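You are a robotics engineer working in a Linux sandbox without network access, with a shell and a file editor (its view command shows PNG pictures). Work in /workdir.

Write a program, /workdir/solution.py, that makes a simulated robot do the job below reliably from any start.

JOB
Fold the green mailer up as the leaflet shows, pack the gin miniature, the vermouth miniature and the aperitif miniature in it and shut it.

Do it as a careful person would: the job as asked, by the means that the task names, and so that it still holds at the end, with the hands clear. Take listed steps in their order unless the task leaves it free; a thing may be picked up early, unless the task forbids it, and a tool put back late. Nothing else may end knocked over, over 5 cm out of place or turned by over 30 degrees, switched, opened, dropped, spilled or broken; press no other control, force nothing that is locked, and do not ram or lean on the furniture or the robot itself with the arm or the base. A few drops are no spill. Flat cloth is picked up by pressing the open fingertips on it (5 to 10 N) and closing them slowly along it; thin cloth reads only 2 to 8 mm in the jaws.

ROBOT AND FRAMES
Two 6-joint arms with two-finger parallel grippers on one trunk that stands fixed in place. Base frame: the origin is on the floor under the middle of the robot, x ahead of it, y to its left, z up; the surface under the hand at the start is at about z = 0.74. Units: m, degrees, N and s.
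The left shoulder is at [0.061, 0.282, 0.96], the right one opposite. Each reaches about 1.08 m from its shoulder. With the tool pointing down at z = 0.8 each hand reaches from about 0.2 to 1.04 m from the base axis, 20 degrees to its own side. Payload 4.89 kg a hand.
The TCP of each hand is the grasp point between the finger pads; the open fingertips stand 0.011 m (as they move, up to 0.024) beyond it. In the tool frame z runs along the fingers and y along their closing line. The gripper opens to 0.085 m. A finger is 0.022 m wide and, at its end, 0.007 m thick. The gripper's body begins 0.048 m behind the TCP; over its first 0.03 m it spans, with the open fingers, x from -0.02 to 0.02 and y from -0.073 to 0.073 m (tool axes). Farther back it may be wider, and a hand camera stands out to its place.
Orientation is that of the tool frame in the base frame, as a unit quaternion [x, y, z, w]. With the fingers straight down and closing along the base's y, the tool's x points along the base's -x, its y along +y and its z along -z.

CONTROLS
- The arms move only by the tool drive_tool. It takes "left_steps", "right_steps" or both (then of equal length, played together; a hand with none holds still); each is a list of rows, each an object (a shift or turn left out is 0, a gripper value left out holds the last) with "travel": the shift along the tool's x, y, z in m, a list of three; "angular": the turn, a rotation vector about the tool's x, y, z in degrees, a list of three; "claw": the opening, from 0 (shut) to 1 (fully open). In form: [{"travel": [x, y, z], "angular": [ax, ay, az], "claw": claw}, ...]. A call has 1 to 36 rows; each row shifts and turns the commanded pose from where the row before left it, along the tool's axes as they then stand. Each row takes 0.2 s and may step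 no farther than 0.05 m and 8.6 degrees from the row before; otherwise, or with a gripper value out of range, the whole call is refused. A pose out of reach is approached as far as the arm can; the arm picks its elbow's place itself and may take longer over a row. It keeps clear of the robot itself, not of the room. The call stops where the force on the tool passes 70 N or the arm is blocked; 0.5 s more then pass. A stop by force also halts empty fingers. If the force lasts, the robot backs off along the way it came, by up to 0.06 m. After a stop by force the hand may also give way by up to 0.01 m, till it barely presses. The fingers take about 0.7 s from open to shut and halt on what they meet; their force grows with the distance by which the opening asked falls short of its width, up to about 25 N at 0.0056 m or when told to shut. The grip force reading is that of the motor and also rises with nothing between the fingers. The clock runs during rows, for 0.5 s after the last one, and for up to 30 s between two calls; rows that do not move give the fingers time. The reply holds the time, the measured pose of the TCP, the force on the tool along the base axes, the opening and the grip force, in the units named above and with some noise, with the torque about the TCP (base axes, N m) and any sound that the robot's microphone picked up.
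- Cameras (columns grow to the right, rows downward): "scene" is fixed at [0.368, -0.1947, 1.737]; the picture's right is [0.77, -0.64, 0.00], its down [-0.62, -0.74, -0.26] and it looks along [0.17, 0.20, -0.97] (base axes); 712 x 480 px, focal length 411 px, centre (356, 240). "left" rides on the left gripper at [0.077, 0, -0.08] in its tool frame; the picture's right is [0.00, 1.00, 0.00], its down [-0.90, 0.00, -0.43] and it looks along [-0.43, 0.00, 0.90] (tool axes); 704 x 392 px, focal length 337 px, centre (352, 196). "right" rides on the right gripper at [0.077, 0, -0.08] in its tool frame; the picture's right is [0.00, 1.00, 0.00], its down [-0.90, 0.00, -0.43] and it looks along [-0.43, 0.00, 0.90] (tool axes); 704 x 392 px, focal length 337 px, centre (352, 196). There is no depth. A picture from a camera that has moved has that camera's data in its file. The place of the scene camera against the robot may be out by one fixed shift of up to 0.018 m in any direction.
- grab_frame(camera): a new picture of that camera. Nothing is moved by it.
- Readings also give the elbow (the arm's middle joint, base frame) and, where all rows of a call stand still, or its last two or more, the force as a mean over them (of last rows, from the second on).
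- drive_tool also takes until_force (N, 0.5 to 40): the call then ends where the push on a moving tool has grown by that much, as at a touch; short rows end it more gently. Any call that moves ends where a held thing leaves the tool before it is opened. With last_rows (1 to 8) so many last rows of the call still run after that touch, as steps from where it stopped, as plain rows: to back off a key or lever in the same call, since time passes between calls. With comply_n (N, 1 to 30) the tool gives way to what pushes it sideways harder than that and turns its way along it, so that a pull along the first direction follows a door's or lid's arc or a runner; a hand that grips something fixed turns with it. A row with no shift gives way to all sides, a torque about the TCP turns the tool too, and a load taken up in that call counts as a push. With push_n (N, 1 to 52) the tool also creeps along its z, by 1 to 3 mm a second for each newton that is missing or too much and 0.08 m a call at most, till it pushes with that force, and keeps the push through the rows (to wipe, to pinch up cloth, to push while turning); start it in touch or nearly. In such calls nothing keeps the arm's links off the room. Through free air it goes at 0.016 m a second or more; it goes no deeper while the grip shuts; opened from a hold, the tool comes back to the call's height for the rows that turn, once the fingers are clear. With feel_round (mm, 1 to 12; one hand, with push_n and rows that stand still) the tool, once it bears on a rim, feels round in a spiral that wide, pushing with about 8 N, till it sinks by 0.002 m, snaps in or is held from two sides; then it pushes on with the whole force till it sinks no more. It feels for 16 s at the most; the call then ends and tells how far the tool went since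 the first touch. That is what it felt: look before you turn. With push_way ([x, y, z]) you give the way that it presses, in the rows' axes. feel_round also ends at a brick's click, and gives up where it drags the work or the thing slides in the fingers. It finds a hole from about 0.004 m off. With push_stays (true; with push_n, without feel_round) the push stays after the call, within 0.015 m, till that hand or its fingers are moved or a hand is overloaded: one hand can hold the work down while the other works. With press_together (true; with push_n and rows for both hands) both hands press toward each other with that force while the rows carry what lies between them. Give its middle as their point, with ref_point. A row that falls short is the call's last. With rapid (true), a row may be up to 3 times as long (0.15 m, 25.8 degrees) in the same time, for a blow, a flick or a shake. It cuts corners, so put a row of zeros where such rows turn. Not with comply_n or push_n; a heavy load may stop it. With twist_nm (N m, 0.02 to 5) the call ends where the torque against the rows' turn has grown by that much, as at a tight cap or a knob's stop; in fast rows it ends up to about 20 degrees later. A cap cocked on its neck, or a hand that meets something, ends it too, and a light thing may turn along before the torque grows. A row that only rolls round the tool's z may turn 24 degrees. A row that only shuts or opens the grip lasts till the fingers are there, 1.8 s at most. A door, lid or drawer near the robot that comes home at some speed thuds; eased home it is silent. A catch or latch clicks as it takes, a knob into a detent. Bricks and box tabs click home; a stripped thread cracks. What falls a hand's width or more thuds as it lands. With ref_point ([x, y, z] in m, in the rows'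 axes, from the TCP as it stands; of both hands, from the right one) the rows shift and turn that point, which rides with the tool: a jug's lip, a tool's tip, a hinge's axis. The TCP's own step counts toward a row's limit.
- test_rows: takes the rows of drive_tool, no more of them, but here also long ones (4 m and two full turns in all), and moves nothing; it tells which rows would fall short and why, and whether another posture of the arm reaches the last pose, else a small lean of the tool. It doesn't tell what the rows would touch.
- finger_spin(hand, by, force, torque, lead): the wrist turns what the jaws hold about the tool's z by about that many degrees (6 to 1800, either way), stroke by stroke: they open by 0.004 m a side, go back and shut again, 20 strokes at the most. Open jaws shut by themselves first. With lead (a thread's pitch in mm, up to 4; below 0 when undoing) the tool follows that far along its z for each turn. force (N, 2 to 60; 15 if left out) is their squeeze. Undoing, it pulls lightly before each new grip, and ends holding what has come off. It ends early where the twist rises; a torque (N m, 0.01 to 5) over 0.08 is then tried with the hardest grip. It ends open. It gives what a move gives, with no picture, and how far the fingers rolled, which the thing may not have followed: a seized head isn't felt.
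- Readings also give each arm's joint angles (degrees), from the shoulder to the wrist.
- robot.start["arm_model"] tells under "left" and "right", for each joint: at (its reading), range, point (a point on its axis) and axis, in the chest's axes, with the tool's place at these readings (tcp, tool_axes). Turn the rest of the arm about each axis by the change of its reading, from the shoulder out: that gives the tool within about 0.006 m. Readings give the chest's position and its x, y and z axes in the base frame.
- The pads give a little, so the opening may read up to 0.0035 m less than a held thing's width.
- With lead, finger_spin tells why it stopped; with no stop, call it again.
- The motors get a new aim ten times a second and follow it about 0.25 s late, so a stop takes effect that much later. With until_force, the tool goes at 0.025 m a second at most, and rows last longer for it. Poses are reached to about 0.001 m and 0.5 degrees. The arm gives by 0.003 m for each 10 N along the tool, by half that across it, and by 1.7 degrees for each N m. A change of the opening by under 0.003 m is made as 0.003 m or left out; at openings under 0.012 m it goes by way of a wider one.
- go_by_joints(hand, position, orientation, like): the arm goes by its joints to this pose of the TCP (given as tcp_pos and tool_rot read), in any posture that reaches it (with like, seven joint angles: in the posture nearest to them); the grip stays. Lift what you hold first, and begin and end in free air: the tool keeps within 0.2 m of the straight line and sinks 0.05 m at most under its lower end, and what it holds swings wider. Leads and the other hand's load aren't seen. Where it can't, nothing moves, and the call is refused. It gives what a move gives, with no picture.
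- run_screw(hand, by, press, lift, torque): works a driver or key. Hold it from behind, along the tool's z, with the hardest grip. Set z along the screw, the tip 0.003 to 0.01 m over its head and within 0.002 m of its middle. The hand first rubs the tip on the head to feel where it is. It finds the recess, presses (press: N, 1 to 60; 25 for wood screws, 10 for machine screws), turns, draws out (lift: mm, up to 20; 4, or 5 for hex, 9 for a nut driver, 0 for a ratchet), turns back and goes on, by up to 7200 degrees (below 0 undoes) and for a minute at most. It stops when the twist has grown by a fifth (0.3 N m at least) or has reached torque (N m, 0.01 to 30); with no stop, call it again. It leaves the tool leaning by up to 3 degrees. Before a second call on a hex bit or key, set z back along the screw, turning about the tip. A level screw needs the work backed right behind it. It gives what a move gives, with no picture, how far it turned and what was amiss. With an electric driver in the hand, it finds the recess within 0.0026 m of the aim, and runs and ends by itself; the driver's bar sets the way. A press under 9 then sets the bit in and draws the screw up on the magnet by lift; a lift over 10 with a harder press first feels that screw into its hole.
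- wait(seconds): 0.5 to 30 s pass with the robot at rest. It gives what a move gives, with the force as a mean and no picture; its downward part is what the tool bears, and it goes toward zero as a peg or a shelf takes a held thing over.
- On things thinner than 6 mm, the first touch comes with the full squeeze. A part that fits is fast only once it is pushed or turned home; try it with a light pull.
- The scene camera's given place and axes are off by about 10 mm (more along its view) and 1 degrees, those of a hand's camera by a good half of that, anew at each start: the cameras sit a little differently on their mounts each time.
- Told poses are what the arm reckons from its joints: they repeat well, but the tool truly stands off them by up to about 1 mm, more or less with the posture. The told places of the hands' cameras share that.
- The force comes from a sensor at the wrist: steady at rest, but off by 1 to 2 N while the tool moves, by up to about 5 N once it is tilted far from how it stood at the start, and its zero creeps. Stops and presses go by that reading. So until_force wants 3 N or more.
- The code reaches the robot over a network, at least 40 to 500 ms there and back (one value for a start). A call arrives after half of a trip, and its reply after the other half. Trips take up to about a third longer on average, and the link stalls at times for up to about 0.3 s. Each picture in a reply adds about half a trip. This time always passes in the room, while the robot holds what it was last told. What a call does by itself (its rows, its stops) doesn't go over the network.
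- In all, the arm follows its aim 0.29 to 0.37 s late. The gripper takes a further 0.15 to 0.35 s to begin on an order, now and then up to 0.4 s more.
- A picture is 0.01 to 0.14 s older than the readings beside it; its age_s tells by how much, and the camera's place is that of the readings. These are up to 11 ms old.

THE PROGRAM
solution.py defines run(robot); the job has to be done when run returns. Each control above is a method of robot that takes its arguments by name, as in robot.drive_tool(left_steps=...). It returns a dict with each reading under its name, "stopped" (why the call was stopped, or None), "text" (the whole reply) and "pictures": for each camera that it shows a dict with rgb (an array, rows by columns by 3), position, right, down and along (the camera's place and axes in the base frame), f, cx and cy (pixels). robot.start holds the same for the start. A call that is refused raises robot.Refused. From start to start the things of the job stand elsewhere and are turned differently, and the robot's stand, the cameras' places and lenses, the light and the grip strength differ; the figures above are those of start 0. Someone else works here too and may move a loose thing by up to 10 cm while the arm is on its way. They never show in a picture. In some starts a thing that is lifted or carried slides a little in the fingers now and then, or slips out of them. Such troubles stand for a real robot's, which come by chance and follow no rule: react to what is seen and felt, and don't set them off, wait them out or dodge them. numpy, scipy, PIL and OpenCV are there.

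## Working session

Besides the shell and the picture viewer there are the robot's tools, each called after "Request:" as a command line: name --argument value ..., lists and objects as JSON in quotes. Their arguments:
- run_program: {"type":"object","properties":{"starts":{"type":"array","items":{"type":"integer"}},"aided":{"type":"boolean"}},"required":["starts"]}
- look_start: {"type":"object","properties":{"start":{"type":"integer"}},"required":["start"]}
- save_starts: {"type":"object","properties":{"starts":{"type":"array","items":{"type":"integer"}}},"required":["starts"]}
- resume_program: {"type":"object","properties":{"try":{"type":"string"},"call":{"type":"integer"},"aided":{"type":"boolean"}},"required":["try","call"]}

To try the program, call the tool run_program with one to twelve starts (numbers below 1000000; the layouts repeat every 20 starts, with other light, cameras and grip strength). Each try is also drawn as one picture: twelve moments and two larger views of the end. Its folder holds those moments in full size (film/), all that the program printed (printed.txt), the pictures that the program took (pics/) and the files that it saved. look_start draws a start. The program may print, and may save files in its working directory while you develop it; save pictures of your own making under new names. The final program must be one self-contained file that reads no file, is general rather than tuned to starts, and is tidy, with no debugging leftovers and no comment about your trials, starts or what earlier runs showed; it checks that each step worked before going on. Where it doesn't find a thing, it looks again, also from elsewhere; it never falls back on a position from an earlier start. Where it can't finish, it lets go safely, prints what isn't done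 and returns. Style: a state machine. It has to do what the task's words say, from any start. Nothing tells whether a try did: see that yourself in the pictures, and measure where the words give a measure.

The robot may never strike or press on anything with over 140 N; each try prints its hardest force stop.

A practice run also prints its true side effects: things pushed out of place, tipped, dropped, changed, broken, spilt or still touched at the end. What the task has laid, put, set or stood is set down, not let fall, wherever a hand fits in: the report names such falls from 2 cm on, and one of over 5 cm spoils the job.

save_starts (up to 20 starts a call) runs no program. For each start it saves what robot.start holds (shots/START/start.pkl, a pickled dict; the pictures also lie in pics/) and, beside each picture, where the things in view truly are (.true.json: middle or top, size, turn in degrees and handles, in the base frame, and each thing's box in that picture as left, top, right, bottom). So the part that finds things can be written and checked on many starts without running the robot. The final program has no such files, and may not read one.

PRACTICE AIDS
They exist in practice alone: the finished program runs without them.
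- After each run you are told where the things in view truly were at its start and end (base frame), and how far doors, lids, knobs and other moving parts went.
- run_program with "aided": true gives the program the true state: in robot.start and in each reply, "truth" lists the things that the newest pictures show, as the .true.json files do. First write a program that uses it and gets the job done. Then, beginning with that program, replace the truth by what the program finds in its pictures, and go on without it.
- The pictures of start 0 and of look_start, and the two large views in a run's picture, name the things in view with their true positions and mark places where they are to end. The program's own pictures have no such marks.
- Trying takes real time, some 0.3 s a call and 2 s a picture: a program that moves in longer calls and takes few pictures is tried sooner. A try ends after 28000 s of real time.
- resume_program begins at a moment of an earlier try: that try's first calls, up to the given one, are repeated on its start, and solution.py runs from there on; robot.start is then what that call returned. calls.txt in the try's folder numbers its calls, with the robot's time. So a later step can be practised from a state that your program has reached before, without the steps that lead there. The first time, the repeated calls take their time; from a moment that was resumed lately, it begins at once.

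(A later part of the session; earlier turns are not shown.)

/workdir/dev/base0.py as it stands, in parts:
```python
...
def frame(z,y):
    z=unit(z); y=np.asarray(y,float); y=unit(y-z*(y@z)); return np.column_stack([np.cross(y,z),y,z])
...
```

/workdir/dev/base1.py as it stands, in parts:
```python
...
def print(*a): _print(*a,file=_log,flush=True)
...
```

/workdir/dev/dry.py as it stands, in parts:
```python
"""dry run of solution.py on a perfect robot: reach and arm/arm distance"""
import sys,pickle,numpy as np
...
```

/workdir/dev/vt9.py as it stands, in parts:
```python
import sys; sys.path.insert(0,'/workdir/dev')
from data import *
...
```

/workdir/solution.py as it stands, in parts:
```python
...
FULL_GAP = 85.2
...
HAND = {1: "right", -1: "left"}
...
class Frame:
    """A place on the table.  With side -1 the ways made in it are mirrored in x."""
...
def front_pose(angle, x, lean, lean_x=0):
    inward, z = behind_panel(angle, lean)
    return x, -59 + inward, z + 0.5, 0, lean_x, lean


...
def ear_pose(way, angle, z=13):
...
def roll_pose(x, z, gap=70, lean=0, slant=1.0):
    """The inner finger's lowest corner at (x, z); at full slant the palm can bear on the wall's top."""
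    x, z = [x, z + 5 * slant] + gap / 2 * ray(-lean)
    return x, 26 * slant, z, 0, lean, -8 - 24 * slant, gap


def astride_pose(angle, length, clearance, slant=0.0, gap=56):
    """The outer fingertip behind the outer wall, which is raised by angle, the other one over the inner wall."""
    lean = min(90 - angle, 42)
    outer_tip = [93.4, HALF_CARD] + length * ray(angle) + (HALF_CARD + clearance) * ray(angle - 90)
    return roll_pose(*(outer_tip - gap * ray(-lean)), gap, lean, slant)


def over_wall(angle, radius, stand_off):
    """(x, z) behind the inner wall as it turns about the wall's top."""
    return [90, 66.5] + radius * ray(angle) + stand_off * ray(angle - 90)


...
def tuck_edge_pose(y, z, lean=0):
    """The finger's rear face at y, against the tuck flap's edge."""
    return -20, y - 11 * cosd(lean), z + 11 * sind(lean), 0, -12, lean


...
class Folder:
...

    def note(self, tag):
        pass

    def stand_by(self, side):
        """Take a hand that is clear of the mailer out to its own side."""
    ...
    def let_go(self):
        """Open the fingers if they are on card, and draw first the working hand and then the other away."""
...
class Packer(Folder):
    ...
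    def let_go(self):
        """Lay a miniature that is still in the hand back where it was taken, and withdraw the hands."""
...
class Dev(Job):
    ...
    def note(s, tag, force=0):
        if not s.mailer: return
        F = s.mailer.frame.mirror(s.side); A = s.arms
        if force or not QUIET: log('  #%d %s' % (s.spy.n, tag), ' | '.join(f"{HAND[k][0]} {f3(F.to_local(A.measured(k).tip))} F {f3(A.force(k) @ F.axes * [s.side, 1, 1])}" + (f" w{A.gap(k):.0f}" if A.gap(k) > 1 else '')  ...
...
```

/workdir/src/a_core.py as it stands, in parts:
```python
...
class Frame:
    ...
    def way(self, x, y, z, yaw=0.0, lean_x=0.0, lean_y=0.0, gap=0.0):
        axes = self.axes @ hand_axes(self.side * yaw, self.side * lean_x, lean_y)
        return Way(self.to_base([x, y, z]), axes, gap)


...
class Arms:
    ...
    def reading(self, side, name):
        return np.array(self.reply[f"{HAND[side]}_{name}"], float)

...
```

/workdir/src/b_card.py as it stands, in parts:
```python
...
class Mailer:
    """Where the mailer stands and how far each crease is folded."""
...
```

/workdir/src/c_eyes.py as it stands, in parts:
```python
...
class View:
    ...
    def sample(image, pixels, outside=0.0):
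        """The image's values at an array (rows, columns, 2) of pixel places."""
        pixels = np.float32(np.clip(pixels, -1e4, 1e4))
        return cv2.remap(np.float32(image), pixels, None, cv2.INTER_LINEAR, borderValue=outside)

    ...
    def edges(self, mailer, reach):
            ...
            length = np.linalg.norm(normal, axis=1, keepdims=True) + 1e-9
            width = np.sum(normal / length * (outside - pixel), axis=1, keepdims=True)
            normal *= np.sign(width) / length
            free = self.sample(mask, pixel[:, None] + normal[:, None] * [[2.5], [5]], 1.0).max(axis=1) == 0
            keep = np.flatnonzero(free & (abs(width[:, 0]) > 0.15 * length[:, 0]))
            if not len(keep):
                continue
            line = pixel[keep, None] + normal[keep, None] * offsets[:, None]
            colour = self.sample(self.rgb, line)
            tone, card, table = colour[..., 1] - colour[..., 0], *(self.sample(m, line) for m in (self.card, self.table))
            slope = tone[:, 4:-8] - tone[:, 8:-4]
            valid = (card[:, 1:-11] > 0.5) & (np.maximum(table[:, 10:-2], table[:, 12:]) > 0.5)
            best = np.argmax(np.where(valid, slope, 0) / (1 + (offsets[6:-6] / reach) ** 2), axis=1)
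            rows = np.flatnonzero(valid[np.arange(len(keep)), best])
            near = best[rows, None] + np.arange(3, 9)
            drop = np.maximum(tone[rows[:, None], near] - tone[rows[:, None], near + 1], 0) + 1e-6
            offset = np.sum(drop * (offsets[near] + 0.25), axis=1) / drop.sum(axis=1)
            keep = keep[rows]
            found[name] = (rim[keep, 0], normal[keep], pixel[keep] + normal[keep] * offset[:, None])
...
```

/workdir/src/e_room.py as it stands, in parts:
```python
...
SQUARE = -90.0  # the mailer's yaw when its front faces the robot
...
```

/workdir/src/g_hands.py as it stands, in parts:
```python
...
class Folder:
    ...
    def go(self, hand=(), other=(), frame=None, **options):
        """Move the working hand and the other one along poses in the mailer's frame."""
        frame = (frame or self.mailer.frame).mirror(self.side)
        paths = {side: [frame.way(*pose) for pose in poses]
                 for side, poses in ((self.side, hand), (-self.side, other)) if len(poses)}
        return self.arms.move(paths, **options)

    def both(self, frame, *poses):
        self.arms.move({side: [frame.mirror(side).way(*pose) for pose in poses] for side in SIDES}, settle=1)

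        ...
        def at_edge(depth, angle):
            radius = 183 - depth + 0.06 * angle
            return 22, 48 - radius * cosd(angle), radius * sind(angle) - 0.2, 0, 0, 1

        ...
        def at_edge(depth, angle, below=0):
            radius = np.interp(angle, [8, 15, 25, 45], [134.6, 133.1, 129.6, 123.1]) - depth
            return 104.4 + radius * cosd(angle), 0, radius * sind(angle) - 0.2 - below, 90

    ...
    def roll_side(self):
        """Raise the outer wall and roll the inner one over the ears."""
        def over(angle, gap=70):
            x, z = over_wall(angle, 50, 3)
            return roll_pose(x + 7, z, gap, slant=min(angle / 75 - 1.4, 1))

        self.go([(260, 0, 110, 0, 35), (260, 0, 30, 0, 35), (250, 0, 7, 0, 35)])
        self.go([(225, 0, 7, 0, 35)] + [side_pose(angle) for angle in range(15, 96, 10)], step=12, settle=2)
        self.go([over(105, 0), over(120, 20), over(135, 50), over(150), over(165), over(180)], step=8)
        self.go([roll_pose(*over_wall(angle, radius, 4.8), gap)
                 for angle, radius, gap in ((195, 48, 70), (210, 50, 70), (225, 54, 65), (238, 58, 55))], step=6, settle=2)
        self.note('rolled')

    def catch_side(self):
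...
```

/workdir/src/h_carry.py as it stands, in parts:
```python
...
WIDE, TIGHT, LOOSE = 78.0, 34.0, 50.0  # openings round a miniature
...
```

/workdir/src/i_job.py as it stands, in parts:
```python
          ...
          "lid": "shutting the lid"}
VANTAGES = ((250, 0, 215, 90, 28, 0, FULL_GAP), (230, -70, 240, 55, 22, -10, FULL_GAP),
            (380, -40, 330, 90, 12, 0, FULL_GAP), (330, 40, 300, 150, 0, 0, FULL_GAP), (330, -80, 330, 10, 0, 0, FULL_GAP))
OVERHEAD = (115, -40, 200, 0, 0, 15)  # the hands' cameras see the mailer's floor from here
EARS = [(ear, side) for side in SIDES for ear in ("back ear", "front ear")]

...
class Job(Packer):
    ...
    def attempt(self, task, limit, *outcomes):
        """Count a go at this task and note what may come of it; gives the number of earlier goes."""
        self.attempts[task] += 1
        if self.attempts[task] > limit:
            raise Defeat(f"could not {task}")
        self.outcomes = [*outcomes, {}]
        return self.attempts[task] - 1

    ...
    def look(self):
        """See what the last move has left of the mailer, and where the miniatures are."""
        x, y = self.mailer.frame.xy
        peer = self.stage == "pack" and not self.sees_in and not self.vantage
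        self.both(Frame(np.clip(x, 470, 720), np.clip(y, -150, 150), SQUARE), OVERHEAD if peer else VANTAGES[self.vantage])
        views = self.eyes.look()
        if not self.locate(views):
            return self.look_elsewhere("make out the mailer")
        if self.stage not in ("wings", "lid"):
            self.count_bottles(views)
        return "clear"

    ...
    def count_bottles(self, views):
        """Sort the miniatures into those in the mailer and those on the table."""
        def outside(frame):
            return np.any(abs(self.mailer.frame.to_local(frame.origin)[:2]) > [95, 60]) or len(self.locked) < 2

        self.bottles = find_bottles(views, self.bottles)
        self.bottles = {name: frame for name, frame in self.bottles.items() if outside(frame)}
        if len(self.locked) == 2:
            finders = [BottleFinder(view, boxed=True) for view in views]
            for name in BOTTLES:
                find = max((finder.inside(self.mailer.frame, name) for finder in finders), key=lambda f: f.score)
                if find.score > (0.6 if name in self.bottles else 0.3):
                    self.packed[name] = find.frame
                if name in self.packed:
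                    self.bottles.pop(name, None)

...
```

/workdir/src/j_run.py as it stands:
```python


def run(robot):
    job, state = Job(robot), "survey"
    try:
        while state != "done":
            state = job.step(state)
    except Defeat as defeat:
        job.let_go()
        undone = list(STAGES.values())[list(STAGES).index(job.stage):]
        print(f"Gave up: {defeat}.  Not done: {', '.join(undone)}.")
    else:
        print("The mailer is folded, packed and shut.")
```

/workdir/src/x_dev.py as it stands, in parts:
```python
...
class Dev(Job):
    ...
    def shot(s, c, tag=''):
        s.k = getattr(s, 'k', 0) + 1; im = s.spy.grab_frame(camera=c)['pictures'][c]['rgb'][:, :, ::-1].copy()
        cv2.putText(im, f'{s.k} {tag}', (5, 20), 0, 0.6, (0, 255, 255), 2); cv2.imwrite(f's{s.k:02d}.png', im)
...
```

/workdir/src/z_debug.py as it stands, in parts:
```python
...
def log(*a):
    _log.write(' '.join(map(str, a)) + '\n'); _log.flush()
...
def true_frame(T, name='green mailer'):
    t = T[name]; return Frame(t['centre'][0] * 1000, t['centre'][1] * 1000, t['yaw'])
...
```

```bash
cd /workdir; python3 - <<'E'
def sub(f,a,b):
    s=open(f).read(); assert s.count(a)==1,(f,a,s.count(a)); open(f,'w').write(s.replace(a,b))
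sub('src/i_job.py','else 0.3):','else 0.4):')
sub('src/j_run.py','''        job.let_go()
''','''        with suppress(Setback, robot.Refused):
            job.let_go()
''')
E
cat > dev/final <<'E'
#!/usr/bin/env python3
"""build the final solution.py"""
import glob,re,ast,os
os.chdir('/workdir')
s=''.join(open(f).read() for f in sorted(glob.glob('src/[a-j]_*.py')))
s=s.replace("    def note(self, tag):\n        pass\n\n","")
s=re.sub(r"^ *self\.note\(.*\n","",s,flags=re.M)
assert 'note(' not in s
ast.parse(s); open('solution.py','w').write(s)
for i,l in enumerate(s.splitlines(),1):
    if len(l)>120: print(i,len(l),l.strip())
print(len(s.splitlines()),'lines')
E
chmod +x dev/final; dev/final; python3 -c "import pyflakes" ; python3 -c "import pycodestyle"
```

```text
279 122 return Mailer(self.frame, {name: angle for name, angle in {**self.angles, **angles}.items() if angle is not None})
342 124 mask, card, table, shade = (image[y:y + height, x:x + width] for image in (mask, self.card, self.table, self.shade))
370 121 tone, card, table = colour[..., 1] - colour[..., 0], *(self.sample(m, line) for m in (self.card, self.table))
699 121 room = cv2.erode(clear, np.ones((31, 29)), borderValue=0) & cv2.erode(np.uint8(keep_out == 0), np.ones((29, 17)))
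935 122 self.go([at_edge(depth + 1, 25), at_edge(depth + 1, 20), at_edge(depth - 4, 15), at_edge(depth - 14, 15)], step=8)
941 121 self.go([front_pose(angle, 22, np.clip(angle - 115, -30, 0)) for angle in range(30, 101, 10)], step=10, settle=2)
991 125 self.go([ear_pose(way, 150), ear_pose(way, 130, 40), ear_pose(way, 120, 80), (150, -20, 110, yaw, 25, -10)], step=15)
1012 129 self.go([at_edge(depth - 1, 7), at_edge(depth - 3, 4), at_edge(depth - 7, 3), at_edge(depth - 7, 0.5)], step=5, settle=2)
1026 123 for angle, radius, gap in ((195, 48, 70), (210, 50, 70), (225, 54, 65), (238, 58, 55))], step=6, settle=2)
1033 127 self.go([astride_pose(outer + share * (90 - outer), 52, 2, share) for share in np.linspace(0, 1, 7)], step=5, settle=1)
1069 123 self.go([(40, -110, 50, *front), (100, -105, 60, 90, 12, -20), (210, -60, 80, 90, 12), (250, 60, 100, 90, 20, 10)])
1078 124 self.go(other=[tuck_edge_pose(-56, 76, -12), tuck_edge_pose(-90, 85, -12), (-150, -120, 130, 0, -15, -10)], step=15)
1213 128 self.go([(150, -50, 95, 0, 0, lean, TIGHT), (x, y - 15, 95, 0, 0, lean, TIGHT), (x, y, 85, 0, 0, lean, TIGHT)], step=35)
1238 123 (380, -40, 330, 90, 12, 0, FULL_GAP), (330, 40, 300, 150, 0, 0, FULL_GAP), (330, -80, 330, 10, 0, 0, FULL_GAP))
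1314 123 self.both(Frame(np.clip(x, 470, 720), np.clip(y, -150, 150), SQUARE), OVERHEAD if peer else VANTAGES[self.vantage])
1413 123 low = [wall for wall in ("back", "front") if self.mailer[wall] < 86 - 2 * self.attempts["stand the walls upright"]]
1430 129 self.attempt(f"fold the {HAND[self.side]} ears in", 4, {"front": 80, "back": 80, **dict.fromkeys(open_ears, 85)})
1533 linesTraceback (most recent call last):
  File "<string>", line 1, in <module>
    import pyflakes
ModuleNotFoundError: No module named 'pyflakes'
Traceback (most recent call last):
  File "<string>", line 1, in <module>
    import pycodestyle
ModuleNotFoundError: No module named 'pycodestyle'
```

```bash
cd /workdir; python3 - <<'E'
def sub(f,a,b):
    s=open(f).read(); assert s.count(a)==1,(f,a,s.count(a)); open(f,'w').write(s.replace(a,b))
sub('src/b_card.py','''        return Mailer(self.frame, {name: angle for name, angle in {**self.angles, **angles}.items() if angle is not None})
''','''        merged = {**self.angles, **angles}
        return Mailer(self.frame, {name: angle for name, angle in merged.items() if angle is not None})
''')
sub('src/c_eyes.py','''        mask, card, table, shade = (image[y:y + height, x:x + width] for image in (mask, self.card, self.table, self.shade))
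''','''        window = np.s_[y:y + height, x:x + width]
        mask, card, table, shade = (image[window] for image in (mask, self.card, self.table, self.shade))
''')
sub('src/c_eyes.py','''            colour = self.sample(self.rgb, line)
            tone, card, table = colour[..., 1] - colour[..., 0], *(self.sample(m, line) for m in (self.card, self.table))
''','''            colour, card, table = (self.sample(image, line) for image in (self.rgb, self.card, self.table))
            tone = colour[..., 1] - colour[..., 0]
''')
sub('src/e_room.py','''        room = cv2.erode(clear, np.ones((31, 29)), borderValue=0) & cv2.erode(np.uint8(keep_out == 0), np.ones((29, 17)))
''','''        room = cv2.erode(clear, np.ones((31, 29)), borderValue=0)
        room &= cv2.erode(np.uint8(keep_out == 0), np.ones((29, 17)))
''')
G='src/g_hands.py'
sub(G,'''        self.go([at_edge(depth + 1, 25), at_edge(depth + 1, 20), at_edge(depth - 4, 15), at_edge(depth - 14, 15)], step=8)
''','''        self.go([at_edge(depth - back, angle) for back, angle in ((-1, 25), (-1, 20), (4, 15), (14, 15))], step=8)
''')
sub(G,'''        self.go([front_pose(angle, 22, np.clip(angle - 115, -30, 0)) for angle in range(30, 101, 10)], step=10, settle=2)
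''','''        self.go([front_pose(angle, 22, np.clip(angle - 115, -30, 0)) for angle in range(30, 101, 10)],
                step=10, settle=2)
''')
sub(G,'''        self.go([ear_pose(way, 150), ear_pose(way, 130, 40), ear_pose(way, 120, 80), (150, -20, 110, yaw, 25, -10)], step=15)
''','''        self.go([ear_pose(way, 150), ear_pose(way, 130, 40), ear_pose(way, 120, 80), (150, -20, 110, yaw, 25, -10)],
                step=15)
''')
sub(G,'''        self.go([at_edge(depth - 1, 7), at_edge(depth - 3, 4), at_edge(depth - 7, 3), at_edge(depth - 7, 0.5)], step=5, settle=2)
''','''        self.go([at_edge(depth - back, angle) for back, angle in ((1, 7), (3, 4), (7, 3), (7, 0.5))], step=5, settle=2)
''')
sub(G,'''        self.go([roll_pose(*over_wall(angle, radius, 4.8), gap)
                 for angle, radius, gap in ((195, 48, 70), (210, 50, 70), (225, 54, 65), (238, 58, 55))], step=6, settle=2)
        self.note('rolled')
''','''        self.lead_inner_wall((195, 48, 70), (210, 50, 70), (225, 54, 65), (238, 58, 55))
''')
sub(G,'''        self.go([astride_pose(outer + share * (90 - outer), 52, 2, share) for share in np.linspace(0, 1, 7)], step=5, settle=1)
        self.note('raised')
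        self.go([roll_pose(*over_wall(angle, radius, 4.8), gap)
                 for angle, radius, gap in ((210, 50, 54), (225, 54, 51), (238, 58, 46))], step=6, settle=2)
        self.note('rolled')
''','''        self.go([astride_pose(outer + share * (90 - outer), 52, 2, share) for share in np.linspace(0, 1, 7)],
                step=5, settle=1)
        self.note('raised')
        self.lead_inner_wall((210, 50, 54), (225, 54, 51), (238, 58, 46))

    def lead_inner_wall(self, *stages):
        """Turn the inner wall down into the mailer; each stage is its angle, the finger's radius and the opening."""
        self.go([roll_pose(*over_wall(angle, radius, 4.8), gap) for angle, radius, gap in stages], step=6, settle=2)
        self.note('rolled')
''')
sub(G,'''        self.go([(40, -110, 50, *front), (100, -105, 60, 90, 12, -20), (210, -60, 80, 90, 12), (250, 60, 100, 90, 20, 10)])
''','''        self.go([(40, -110, 50, *front), (100, -105, 60, 90, 12, -20), (210, -60, 80, 90, 12),
                 (250, 60, 100, 90, 20, 10)])
''')
sub(G,'''        self.go(other=[tuck_edge_pose(-56, 76, -12), tuck_edge_pose(-90, 85, -12), (-150, -120, 130, 0, -15, -10)], step=15)
''','''        self.go(other=[tuck_edge_pose(-56, 76, -12), tuck_edge_pose(-90, 85, -12), (-150, -120, 130, 0, -15, -10)],
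                step=15)
''')
sub('src/h_carry.py','''        self.go([(150, -50, 95, 0, 0, lean, TIGHT), (x, y - 15, 95, 0, 0, lean, TIGHT), (x, y, 85, 0, 0, lean, TIGHT)], step=35)
''','''        self.go([(*point, 0, 0, lean, TIGHT) for point in ((150, -50, 95), (x, y - 15, 95), (x, y, 85))], step=35)
''')
J='src/i_job.py'
sub(J,'''(230, -70, 240, 55, 22, -10, FULL_GAP),
            (380, -40, 330, 90, 12, 0, FULL_GAP), (330, 40, 300, 150, 0, 0, FULL_GAP), (330, -80, 330, 10, 0, 0, FULL_GAP))
''','''(230, -70, 240, 55, 22, -10, FULL_GAP),
            (380, -40, 330, 90, 12, 0, FULL_GAP), (330, 40, 300, 150, 0, 0, FULL_GAP),
            (330, -80, 330, 10, 0, 0, FULL_GAP))
''')
sub(J,'''        peer = self.stage == "pack" and not self.sees_in and not self.vantage
        self.both(Frame(np.clip(x, 470, 720), np.clip(y, -150, 150), SQUARE), OVERHEAD if peer else VANTAGES[self.vantage])
''','''        pose = VANTAGES[self.vantage]
        if self.stage == "pack" and not self.sees_in and self.vantage == 0:
            pose = OVERHEAD
        self.both(Frame(np.clip(x, 470, 720), np.clip(y, -150, 150), SQUARE), pose)
''')
sub(J,'''        low = [wall for wall in ("back", "front") if self.mailer[wall] < 86 - 2 * self.attempts["stand the walls upright"]]
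        if not low:
            return "ears"
        earlier = self.attempt("stand the walls upright", 5, {"front": 87, "back": 87, **dict.fromkeys(EARS, -12)})
''','''        earlier = self.attempts["stand the walls upright"]
        low = [wall for wall in ("back", "front") if self.mailer[wall] < 86 - 2 * earlier]
        if not low:
            return "ears"
        self.attempt("stand the walls upright", 5, {"front": 87, "back": 87, **dict.fromkeys(EARS, -12)})
''')
sub(J,'''                self.attempt(f"fold the {HAND[self.side]} ears in", 4, {"front": 80, "back": 80, **dict.fromkeys(open_ears, 85)})
''','''                self.attempt(f"fold the {HAND[self.side]} ears in", 4,
                             {"front": 80, "back": 80, **dict.fromkeys(open_ears, 85)})
''')
E
dev/final; cp solution.py /tmp/final_v1.py; cat > /tmp/names.py <<'E'
import ast,re
s=open('/workdir/solution.py').read(); t=ast.parse(s)
for n in ast.walk(t):
    if isinstance(n,(ast.FunctionDef,ast.ClassDef)) and len(re.findall(r'\b'+n.name+r'\b',s))<2: print('unused',n.name)
    if isinstance(n,ast.FunctionDef):
        st={x.id for x in ast.walk(n) if isinstance(x,ast.Name) and isinstance(x.ctx,ast.Store)}|{a.arg for a in n.args.args}
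        ld={x.id for x in ast.walk(n) if isinstance(x,ast.Name) and isinstance(x.ctx,ast.Load)}
        if st-ld-{'_','self'}: print(n.name,st-ld-{'_','self'})
for n in t.body:
    if isinstance(n,ast.Assign):
        for x in ast.walk(n.targets[0]):
            if isinstance(x,ast.Name) and len(re.findall(r'\b'+x.id+r'\b',s))<2: print('unused',x.id)
E
python3 /tmp/names.py
```

```text
1548 lines
unused run
unused __getitem__
```

Request:
run_program --starts '[100,101]'

```text
start 100: the program ran to its end; ended at 898 s after 412 calls; force stops 1, the hardest at 70 N; side effects: none; picture: runs/090_start100/film.png
truly, at the start (base frame, m): green mailer middle [0.614, -0.12, 0.742], turned -14.0 degrees; gin miniature middle [0.52, 0.189, 0.75], turned -7.0 degrees; green mailer inside top [0.615, -0.116, 0.743], turned -14.0 degrees; vermouth miniature middle [0.805, 0.244, 0.75], turned -55.0 degrees; aperitif miniature middle [0.56, -0.345, 0.75], turned 149.0 degrees; green mailer front wall middle [0.592, -0.208, 0.742], turned to -0.0 degrees (shut 90.0, open 0.0); green mailer left front ear middle [0.48, -0.179, 0.742], turned to -0.0 degrees (shut 90.0, open 0.0); green mailer right front ear middle [0.705, -0.235, 0.742], turned to -0.0 degrees (shut 90.0, open 0.0); green mailer tuck flap middle [0.679, 0.14, 0.742], turned to 0.0 degrees (shut 90.0, open 0.0); green mailer lid middle [0.658, 0.056, 0.742], turned to 0.0 degrees (shut 90.0, open 0.0); green mailer left lid wing middle [0.555, 0.082, 0.742], turned to 0.0 degrees (shut 90.0, open 0.0); green mailer left outer wall middle [0.492, -0.089, 0.742], turned to -0.1 degrees (shut 90.0, open 0.0); green mailer right outer wall middle [0.737, -0.15, 0.742], turned to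 -0.0 degrees (shut 90.0, open 0.0); green mailer right lid wing middle [0.761, 0.031, 0.742], turned to -0.0 degrees (shut 90.0, open 0.0); green mailer left wall top middle [0.457, -0.081, 0.742], turned to -0.0 degrees (shut 90.0, open 0.0); green mailer right wall top middle [0.771, -0.159, 0.742], turned to -0.0 degrees (shut 90.0, open 0.0)
truly, at the end (base frame, m): green mailer left wall top middle [0.597, 0.086, 0.807], turned to 89.4 degrees (shut 90.0, open 0.0); green mailer right wall top middle [0.593, -0.095, 0.807], turned to 89.2 degrees (shut 90.0, open 0.0); green mailer left outer wall middle [0.598, 0.089, 0.774], turned to 89.6 degrees (shut 90.0, open 0.0); green mailer right outer wall middle [0.593, -0.098, 0.774], turned to 89.6 degrees (shut 90.0, open 0.0); green mailer left lid wing middle [0.598, 0.077, 0.78], turned to 91.1 degrees (shut 90.0, open 0.0); green mailer left inner wall middle [0.597, 0.082, 0.775], turned to 90.0 degrees (shut 90.0, open 0.0); green mailer right lid wing middle [0.594, -0.086, 0.78], turned to 91.2 degrees (shut 90.0, open 0.0); green mailer right inner wall middle [0.593, -0.091, 0.775], turned to 90.2 degrees (shut 90.0, open 0.0); green mailer lid middle [0.596, -0.005, 0.804], turned to 91.5 degrees (shut 90.0, open 0.0); green mailer front wall middle [0.536, -0.003, 0.774], turned to 89.5 degrees (shut 90.0, open 0.0); green mailer back wall middle [0.654, -0.006, 0.774], turned to 90.8 degrees (shut 90.0, open 0.0); copper tray middle [0.645, 0.495, 0.751], turned -90.0 degrees
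truly, parts that move: green mailer front wall turns from 90 (shut) to 0 (open) degrees: -0 at the start, -0 to 148.6 on the way, 89.5 at the end; green mailer left front ear turns from 90 (shut) to 0 (open) degrees: -0 at the start, -28.5 to 163.2 on the way, 89.5 at the end; green mailer right front ear turns from 90 (shut) to 0 (open) degrees: -0 at the start, -28.5 to 163.9 on the way, 89.5 at the end; green mailer tuck flap turns from 90 (shut) to 0 (open) degrees: 0 at the start, 0 to 107.6 on the way, 88.1 at the end; green mailer lid turns from 90 (shut) to 0 (open) degrees: 0 at the start, -4.8 to 91.5 on the way, 91.5 at the end; green mailer left lid wing turns from 90 (shut) to 0 (open) degrees: 0 at the start, 0 to 172 on the way, 91.1 at the end; green mailer left outer wall turns from 90 (shut) to 0 (open) degrees: -0.1 at the start, -0.1 to 90.3 on the way, 89.6 at the end; green mailer right outer wall turns from 90 (shut) to 0 (open) degrees: -0 at the start, -0 to 90.2 on the way, 89.6 at the end
Setback while rolling the sides in: stopped in row 3 (left hand): the force on the tool passed its limit at 70 N (the readings are from after the stop); the commanded pose is now the measured one
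The mailer is folded, packed and shut.

start 101: the program ran to its end; ended at 910 s after 399 calls; force stops 0; side effects: none; picture: runs/090_start101/film.png
truly, at the start (base frame, m): green mailer middle [0.494, 0.161, 0.742], turned -133.0 degrees; gin miniature middle [0.379, 0.333, 0.75], turned 76.0 degrees; green mailer inside top [0.497, 0.158, 0.743], turned -133.0 degrees; vermouth miniature middle [0.711, 0.367, 0.75], turned 73.0 degrees; aperitif miniature middle [0.414, -0.3, 0.75], turned 115.0 degrees; green mailer right lid wing middle [0.553, -0.041, 0.742], turned to -0.0 degrees (shut 90.0, open 0.0); green mailer right back ear middle [0.479, 0.015, 0.742], turned to -0.0 degrees (shut 90.0, open 0.0); copper tray middle [0.495, 0.545, 0.751], turned -90.0 degrees; green mailer lid middle [0.626, 0.036, 0.742], turned to -0.0 degrees (shut 90.0, open 0.0); green mailer tuck flap middle [0.688, -0.023, 0.741], turned to 0.0 degrees (shut 90.0, open 0.0); green mailer left front ear middle [0.508, 0.308, 0.742], turned to -0.0 degrees (shut 90.0, open 0.0); green mailer left inner wall middle [0.629, 0.304, 0.742], turned to -0.0 degrees (shut 90.0, open 0.0); green mailer back wall middle [0.56, 0.098, 0.742], turned to 0.0 degrees (shut 90.0, open 0.0); green mailer left wall top middle [0.605, 0.279, 0.742], turned to -0.0 degrees (shut 90.0, open 0.0); green mailer left outer wall middle [0.58, 0.253, 0.742], turned to 0.0 degrees (shut 90.0, open 0.0); green mailer right outer wall middle [0.407, 0.07, 0.742], turned to 0.0 degrees (shut 90.0, open 0.0)
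truly, at the end (base frame, m): green mailer right wall top middle [0.466, -0.087, 0.807], turned to 89.7 degrees (shut 90.0, open 0.0); green mailer left wall top middle [0.464, 0.093, 0.807], turned to 88.1 degrees (shut 90.0, open 0.0); green mailer right outer wall middle [0.466, -0.091, 0.774], turned to 89.6 degrees (shut 90.0, open 0.0); green mailer left outer wall middle [0.464, 0.097, 0.774], turned to 89.6 degrees (shut 90.0, open 0.0); green mailer right lid wing middle [0.467, -0.079, 0.78], turned to 90.4 degrees (shut 90.0, open 0.0); green mailer right inner wall middle [0.466, -0.083, 0.775], turned to 89.7 degrees (shut 90.0, open 0.0); green mailer left lid wing middle [0.465, 0.085, 0.78], turned to 89.1 degrees (shut 90.0, open 0.0); green mailer left inner wall middle [0.464, 0.089, 0.775], turned to 91.3 degrees (shut 90.0, open 0.0); green mailer lid middle [0.465, 0.003, 0.804], turned to 91.5 degrees (shut 90.0, open 0.0); green mailer back wall middle [0.523, 0.003, 0.774], turned to 90.8 degrees (shut 90.0, open 0.0); green mailer front wall middle [0.406, 0.002, 0.774], turned to 89.6 degrees (shut 90.0, open 0.0); copper tray middle [0.495, 0.545, 0.751], turned -90.0 degrees
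truly, parts that move: green mailer right lid wing turns from 90 (shut) to 0 (open) degrees: -0 at the start, -0 to 171.3 on the way, 90.4 at the end; green mailer right back ear turns from 90 (shut) to 0 (open) degrees: -0 at the start, -27.8 to 158.4 on the way, 89.5 at the end; green mailer lid turns from 90 (shut) to 0 (open) degrees: -0 at the start, -4.2 to 91.5 on the way, 91.5 at the end; green mailer tuck flap turns from 90 (shut) to 0 (open) degrees: 0 at the start, 0 to 109.4 on the way, 88.1 at the end; green mailer left front ear turns from 90 (shut) to 0 (open) degrees: -0 at the start, -27.8 to 162.7 on the way, 89.5 at the end; green mailer left inner wall turns from 90 (shut) to 0 (open) degrees: -0 at the start, -0 to 110.4 on the way, 91.3 at the end; green mailer back wall turns from 90 (shut) to 0 (open) degrees: 0 at the start, 0 to 148.1 on the way, 90.8 at the end; green mailer left wall top turns from 90 (shut) to 0 (open) degrees: -0 at the start, -0 to 99.4 on the way, 88.1 at the end
Setback while raising the front and back walls: the card's edge slipped off the finger
The mailer is folded, packed and shut.
```

```bash
cd /workdir; ls runs/090_start100 runs/090_start100/film; grep -n -i -B12 -A3 'stop' runs/090_start100/calls.txt | cut -c1-260 | head -50; head -5 runs/090_start100/calls.txt | cut -c1-200
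```

```text
runs/090_start100:
calls.txt
film
film.png
pics
printed.txt
solution.py

runs/090_start100/film:
00_0s.png
01_66s.png
02_136s.png
03_231s.png
04_390s.png
05_453s.png
06_517s.png
07_613s.png
08_747s.png
09_811s.png
10_844s.png
11_898s.png
1 1.1 s wait
2 4.6 s drive_tool
3 4.7 s grab_frame
4 4.8 s grab_frame
5 4.9 s grab_frame
```

```bash
cd /workdir; awk '{printf "%s:%s%s ", $1,$2,substr($4,1,1)} END{print ""}' runs/090_start100/calls.txt | cut -c1-4200 | tr ' ' '\n' | sed -n '170,310p' | tr '\n' ' '; for r in 080_start31 080_start32 084_start21; do echo; echo == $r; grep -B2 -A2 'force on the tool' runs/$r/log.txt | cut -c1-260; done
```

```text
170:396.4d 171:398.4d 172:399.5d 173:402.4d 174:406.2d 175:409.0d 176:413.4d 177:415.7d 178:418.7d 179:420.9d 180:423.4d 181:423.5g 182:423.6g 183:423.7g 184:428.3d 185:428.4g 186:430.4d 187:432.3d 188:433.6d 189:435.8d 190:437.5d 191:439.4d 192:441.4d 193:442.9d 194:444.4d 195:446.6d 196:448.5d 197:450.6d 198:453.2w 199:455.9d 200:460.7d 201:463.6d 202:464.9d 203:466.9d 204:466.9g 205:467.1g 206:467.2g 207:471.2d 208:471.3g 209:473.3d 210:475.2d 211:476.4d 212:480.1d 213:485.4d 214:488.1d 215:491.3d 216:492.8d 217:494.6d 218:496.5d 219:498.0d 220:499.1d 221:500.8d 222:502.7d 223:506.9d 224:508.8d 225:512.7d 226:513.8w 227:517.2d 228:517.3g 229:517.4g 230:517.5g 231:521.1d 232:521.1g 233:523.1d 234:525.1d 235:526.2d 236:531.2d 237:534.0d 238:537.5d 239:540.0d 240:541.6d 241:543.3d 242:545.2d 243:546.8d 244:548.3d 245:549.8d 246:551.6d 247:553.9d 248:556.0d 249:558.4d 250:560.5d 251:562.4d 252:563.8d 253:567.9d 254:568.0g 255:568.1g 256:568.2g 257:572.4d 258:572.5g 259:574.5d 260:576.4d 261:577.6d 262:579.7d 263:581.4d 264:583.4d 265:585.3d 266:586.8d 267:588.4d 268:589.9d 269:592.0d 270:594.0d 271:596.1d 272:598.6w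 273:601.4d 274:606.1d 275:609.0d 276:610.5d 277:612.5d 278:612.5g 279:612.6g 280:612.8g 281:617.5d 282:617.5g 283:619.6d 284:621.5d 285:622.8d 286:626.7d 287:633.0d 288:635.7d 289:638.8d 290:640.3d 291:642.3d 292:644.2d 293:645.7d 294:647.3d 295:648.8d 296:651.2d 297:653.3d 298:655.5d 299:657.8d 300:659.9d 301:661.8d 302:664.1d 303:668.0d 304:668.1g 305:668.2g 306:668.3g 307:674.1d 308:676.5d 309:676.6g 310:678.1d 
== 080_start31
#171 sides 552,1,-89 rT=16 || err -0.3,0.5,0.1 rT=17  
  #179 rolled r 84.3,-2.8,20.6 F -0.1,0.4,0.9 w55 | l -45.1,-7.1,4.0 F -0.2,-4.3,21.9 rBE=89 rFE=89 rI=84 rO=88 rT=65 
Setback while rolling the sides in: stopped in row 3 (left hand): the force on the tool passed its limit at 70 N (the readings are from after the stop); the commanded pose is now the measured one
  #185 at r 88.1,22.3,20.3 F 2.5,0.8,0.9 w17 | l -45.6,-6.6,4.9 F -1.7,-1.0,2.4 rI=98 rO=89 rT=74 
#195 sides 545,-10,-93 rI=57 rO=50 rT=42 || err -0.5,0.6,-0.1 rBE=87 rFE=86 rI=53 rO=51 rT=46  

== 080_start32
#170 sides 536,2,-88 rI=3 rT=16 || err -1.4,0.6,0.7 rO=0 rT=17  
  #178 rolled r 83.9,-1.2,19.2 F -0.9,0.4,2.3 w55 | l -45.5,-6.2,4.5 F -2.0,-3.9,21.9 B=87 rBE=90 rFE=90 rI=48 rO=90 rT=99 
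Setback while rolling the sides in: stopped in row 3 (left hand): the force on the tool passed its limit at 70 N (the readings are from after the stop); the commanded pose is now the measured one
  #181 at r 83.5,7.4,9.5 F 1.1,0.8,3.7 w29 | l -45.9,-5.9,5.0 F -0.8,-0.2,0.3 rI=71 rT=91 
#191 sides 531,-17,-94 rI=51 rO=53 rT=39 || err -1.5,1.2,0.3 lBE=79 rBE=87 rFE=86 rI=34 rO=51 rT=57  

== 084_start21
  #74 front r 31.6,-136.2,80.0 F 0.4,0.8,-0.5 | l -0.3,0.2,10.2 F -0.6,-4.4,28.5 F=46 
#83 walls 456,1,-90 B=37 F=46 || err -0.4,1.6,0.1 B=37  
Setback while standing the walls upright: stopped in row 2 (left hand): the force on the tool passed its limit at 70 N (the readings are from after the stop); the commanded pose is now the measured one
  #87 at r 201.0,-0.6,259.8 F 0.0,0.0,0.1 | l -149.5,-0.9,9.9 F -0.1,-2.2,1.7  
#95 upright 455,2,-90  || err -1.2,2.4,0.1   
```

```bash
cd /workdir; cat > /tmp/e.py <<'E'
def experiment(J):
    R = J.spy; log(R.start['text'][:1500])
    J.shot('scene'); J.shot('left'); J.shot('right')
    J.mailer = Mailer(true_frame(R.T)) if 'green mailer' in R.T else Mailer(Frame(590, 0, -90)); J.side = 1
    J.note('start', 1)
    J.arms.aim[1] = J.mailer.frame.way(*roll_pose(72, 14, 24))
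    try:
        for pad in ((76, 15, 20), (80, 16, 16), (84, 17, 12)):
            J.go([roll_pose(*pad)], step=4, settle=3); J.note('pad', 1)
            log(J.arms.reading(-1, 'moment'), J.arms.reading(1, 'moment'), J.arms.reading(1, 'grasp_force'), J.arms.reading(-1, 'joint angles'))
    except Setback as e:
        log(J.arms.reply['text'][:1500])
    J.shot('scene'); J.shot('left'); J.shot('right')
E
dev/mk -e /tmp/e.py
```

```text
(no output)
```

Request:
resume_program --try "090_start100" --call 219 --aided true

```text
start 100: the program ran to its end; ended at 504 s after 10 calls; force stops 0; side effects: kit box is still touched; kit box right side is still touched; kit box right inner is still touched; picture: runs/091_start100/film.png
truly, at the start (base frame, m): green mailer middle [0.614, -0.12, 0.742], turned -14.0 degrees; gin miniature middle [0.52, 0.189, 0.75], turned -7.0 degrees; green mailer inside top [0.615, -0.116, 0.743], turned -14.0 degrees; vermouth miniature middle [0.805, 0.244, 0.75], turned -55.0 degrees; aperitif miniature middle [0.56, -0.345, 0.75], turned 149.0 degrees; green mailer front wall middle [0.592, -0.208, 0.742], turned to -0.0 degrees (shut 90.0, open 0.0); green mailer left front ear middle [0.48, -0.179, 0.742], turned to -0.0 degrees (shut 90.0, open 0.0); green mailer right front ear middle [0.705, -0.235, 0.742], turned to -0.0 degrees (shut 90.0, open 0.0); green mailer tuck flap middle [0.679, 0.14, 0.742], turned to 0.0 degrees (shut 90.0, open 0.0); green mailer lid middle [0.658, 0.056, 0.742], turned to 0.0 degrees (shut 90.0, open 0.0); green mailer left lid wing middle [0.555, 0.082, 0.742], turned to 0.0 degrees (shut 90.0, open 0.0); green mailer left outer wall middle [0.492, -0.089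, 0.742], turned to -0.1 degrees (shut 90.0, open 0.0); green mailer right outer wall middle [0.737, -0.15, 0.742], turned to -0.0 degrees (shut 90.0, open 0.0); green mailer right lid wing middle [0.761, 0.031, 0.742], turned to -0.0 degrees (shut 90.0, open 0.0); green mailer left wall top middle [0.457, -0.081, 0.742], turned to -0.0 degrees (shut 90.0, open 0.0); green mailer right wall top middle [0.771, -0.159, 0.742], turned to -0.0 degrees (shut 90.0, open 0.0)
truly, at the end (base frame, m): green mailer middle [0.603, -0.001, 0.741], turned -87.0 degrees; gin miniature middle [0.696, 0.313, 0.75], turned 89.0 degrees; green mailer inside top [0.607, -0.001, 0.743], turned -87.0 degrees; vermouth miniature middle [0.836, 0.301, 0.75], turned 89.0 degrees; aperitif miniature middle [0.557, -0.356, 0.75], turned -90.0 degrees; green mailer right outer wall middle [0.608, -0.095, 0.774], turned to 89.6 degrees (shut 90.0, open 0.0); green mailer right wall top middle [0.607, -0.092, 0.808], turned to 70.5 degrees (shut 90.0, open 0.0); green mailer right front ear middle [0.574, -0.093, 0.774], turned to 89.5 degrees (shut 90.0, open 0.0); green mailer left front ear middle [0.565, 0.089, 0.774], turned to 85.9 degrees (shut 90.0, open 0.0); green mailer left back ear middle [0.634, 0.092, 0.774], turned to 85.1 degrees (shut 90.0, open 0.0); green mailer front wall middle [0.543, -0.004, 0.774], turned to 87.7 degrees (shut 90.0, open 0.0); green mailer left outer wall middle [0.598, 0.124, 0.742], turned to 0.1 degrees (shut 90.0, open 0.0); green mailer back wall middle [0.665, 0.001, 0.774], turned to 85.8 degrees (shut 90.0, open 0.0); green mailer right lid wing middle [0.675, -0.105, 0.864], turned to 0.1 degrees (shut 90.0, open 0.0); green mailer lid middle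 [0.67, 0.002, 0.864], turned to 1.0 degrees (shut 90.0, open 0.0); green mailer left lid wing middle [0.666, 0.108, 0.864], turned to 0.0 degrees (shut 90.0, open 0.0)
truly, parts that move: green mailer front wall turns from 90 (shut) to 0 (open) degrees: -0 at the start, -0 to 148.6 on the way, 87.7 at the end; green mailer left front ear turns from 90 (shut) to 0 (open) degrees: -0 at the start, -28.5 to 163.2 on the way, 85.9 at the end; green mailer right front ear turns from 90 (shut) to 0 (open) degrees: -0 at the start, -28.5 to 163.9 on the way, 89.5 at the end; green mailer tuck flap turns from 90 (shut) to 0 (open) degrees: 0 at the start, 0 to 1.8 on the way, 1.4 at the end; green mailer lid turns from 90 (shut) to 0 (open) degrees: 0 at the start, 0 to 14.2 on the way, 1 at the end; green mailer left lid wing turns from 90 (shut) to 0 (open) degrees: 0 at the start, 0 to 0.1 on the way, 0 at the end; green mailer left outer wall turns from 90 (shut) to 0 (open) degrees: -0.1 at the start, -0.1 to 2 on the way, 0.1 at the end; green mailer right outer wall turns from 90 (shut) to 0 (open) degrees: -0 at the start, -0 to 90.2 on the way, 89.6 at the end
```

```bash
cd /workdir; cat runs/091_start100/log.txt | cut -c1-260; cat dev/mont.py | head -20; python3 - <<'E'
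import cv2,numpy as np
I=[cv2.imread(f'/workdir/runs/091_start100/s0{k}.png') for k in (1,2,3)]
cv2.imwrite('/workdir/v/a.jpg',np.uint8(np.clip(np.vstack([I[0][:,:704],I[1],I[2]])*1.5,0,255)))
E
```

```text
clock: 498.0
left_tcp_pos: [0.594, 0.045, 0.7688]
left_tool_rot: [0.685, 0.723, -0.061, 0.066]
left_wrist_force: [-0.7, -1.2, 13.6]
left_mean force: [-1.37, -1.09, 13.7]
left_moment: [0.09, 0.1, -0.02]
left_gripper_width: 0.0
left_grasp_force: 21.1
left_joint angles: [19.6, 37.4, 0.0, 102.2, 143.7, 80.5, -67.0]
left_elbow: [0.301, 0.327, 1.2979]
right_tcp_pos: [0.619, -0.0831, 0.7779]
right_tool_rot: [-0.024, 0.961, 0.012, 0.275]
right_wrist_force: [-1.4, 3.6, -0.6]
right_mean force: [-1.48, 3.67, -0.46]
right_moment: [0.37, -0.08, 0.24]
right_gripper_width: 0.0255
right_grasp_force: 4.7
right_joint angles: [22.9, 39.7, 0.0, 115.0, 185.2, 99.9, 17.4]
right_elbow: [0.3069, -0.3081, 1.2871]
right joints allow a turn about the tool's z of: [150.0, -190.0]
chest position: [-0.0002, -0.0, 0.9599]
chest axes: [[1.0, 0.0, 0.0003], [0.0, 1.0, 0.0], [-0.0003, 0.0, 1.0]]
  #4 start r 83.7,24.4,17.5 F -3.6,-1.5,-0.5 w26 | l -41.0,-6.6,5.0 F 1.3,-0.5,13.5 B=86 F=88 lBE=85 lFE=86 rBE=89 rFE=89 rI=74 rO=89 rT=90 
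  #5 pad r 85.3,24.5,18.3 F -4.2,-0.8,-0.9 w21 | l -40.9,-6.6,5.0 F 1.6,-0.7,13.2 rI=87 rT=81 
[ 0.07  0.08 -0.01] [0.28 0.01 0.15] 3.9 [ 19.6  37.4   0.  102.2 143.7  80.5 -67. ]
  #6 pad r 87.1,24.5,18.8 F -5.3,-0.0,-3.3 w18 | l -40.6,-6.4,5.0 F 2.5,-0.2,13.1 rI=95 rT=76 
[0.04 0.07 0.  ] [0.2  0.03 0.07] 4.6 [ 19.6  37.4   0.  102.2 143.7  80.4 -67. ]
  #7 pad r 89.5,24.7,19.5 F -3.2,-0.2,-3.2 w14 | l -40.7,-6.1,4.8 F 3.3,0.0,13.1 rI=104 rT=71 
[ 0.04  0.04 -0.01] [0.21 0.01 0.08] 6.1 [ 19.6  37.4   0.  102.2 143.8  80.4 -67. ]
import sys,glob,cv2,numpy as np,os
d=sys.argv[1] if len(sys.argv)>1 and sys.argv[1]!='-' else sorted(glob.glob('/workdir/runs/*'))[-1]
fs=sorted(glob.glob(d+'/s[0-9]*.png'))
if len(sys.argv)>2: fs=[d+'/s%02d.png'%int(k) for k in sys.argv[2].split(',')]
ims=[]
for f in fs:
    im=cv2.imread(f)
    if im.shape[0]>400: im=im[44:436,4:708]
    ims.append(cv2.resize(im,(704,392)))
nc=2 if len(ims)<=6 else 3
if nc==3: ims=[cv2.resize(i,(528,294),interpolation=cv2.INTER_AREA) for i in ims]
while len(ims)%nc: ims.append(np.zeros_like(ims[0]))
cv2.imwrite('/workdir/v/a.jpg',np.vstack([np.hstack(ims[k:k+nc]) for k in range(0,len(ims),nc)]),[1,90])
print(d,len(fs))
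```

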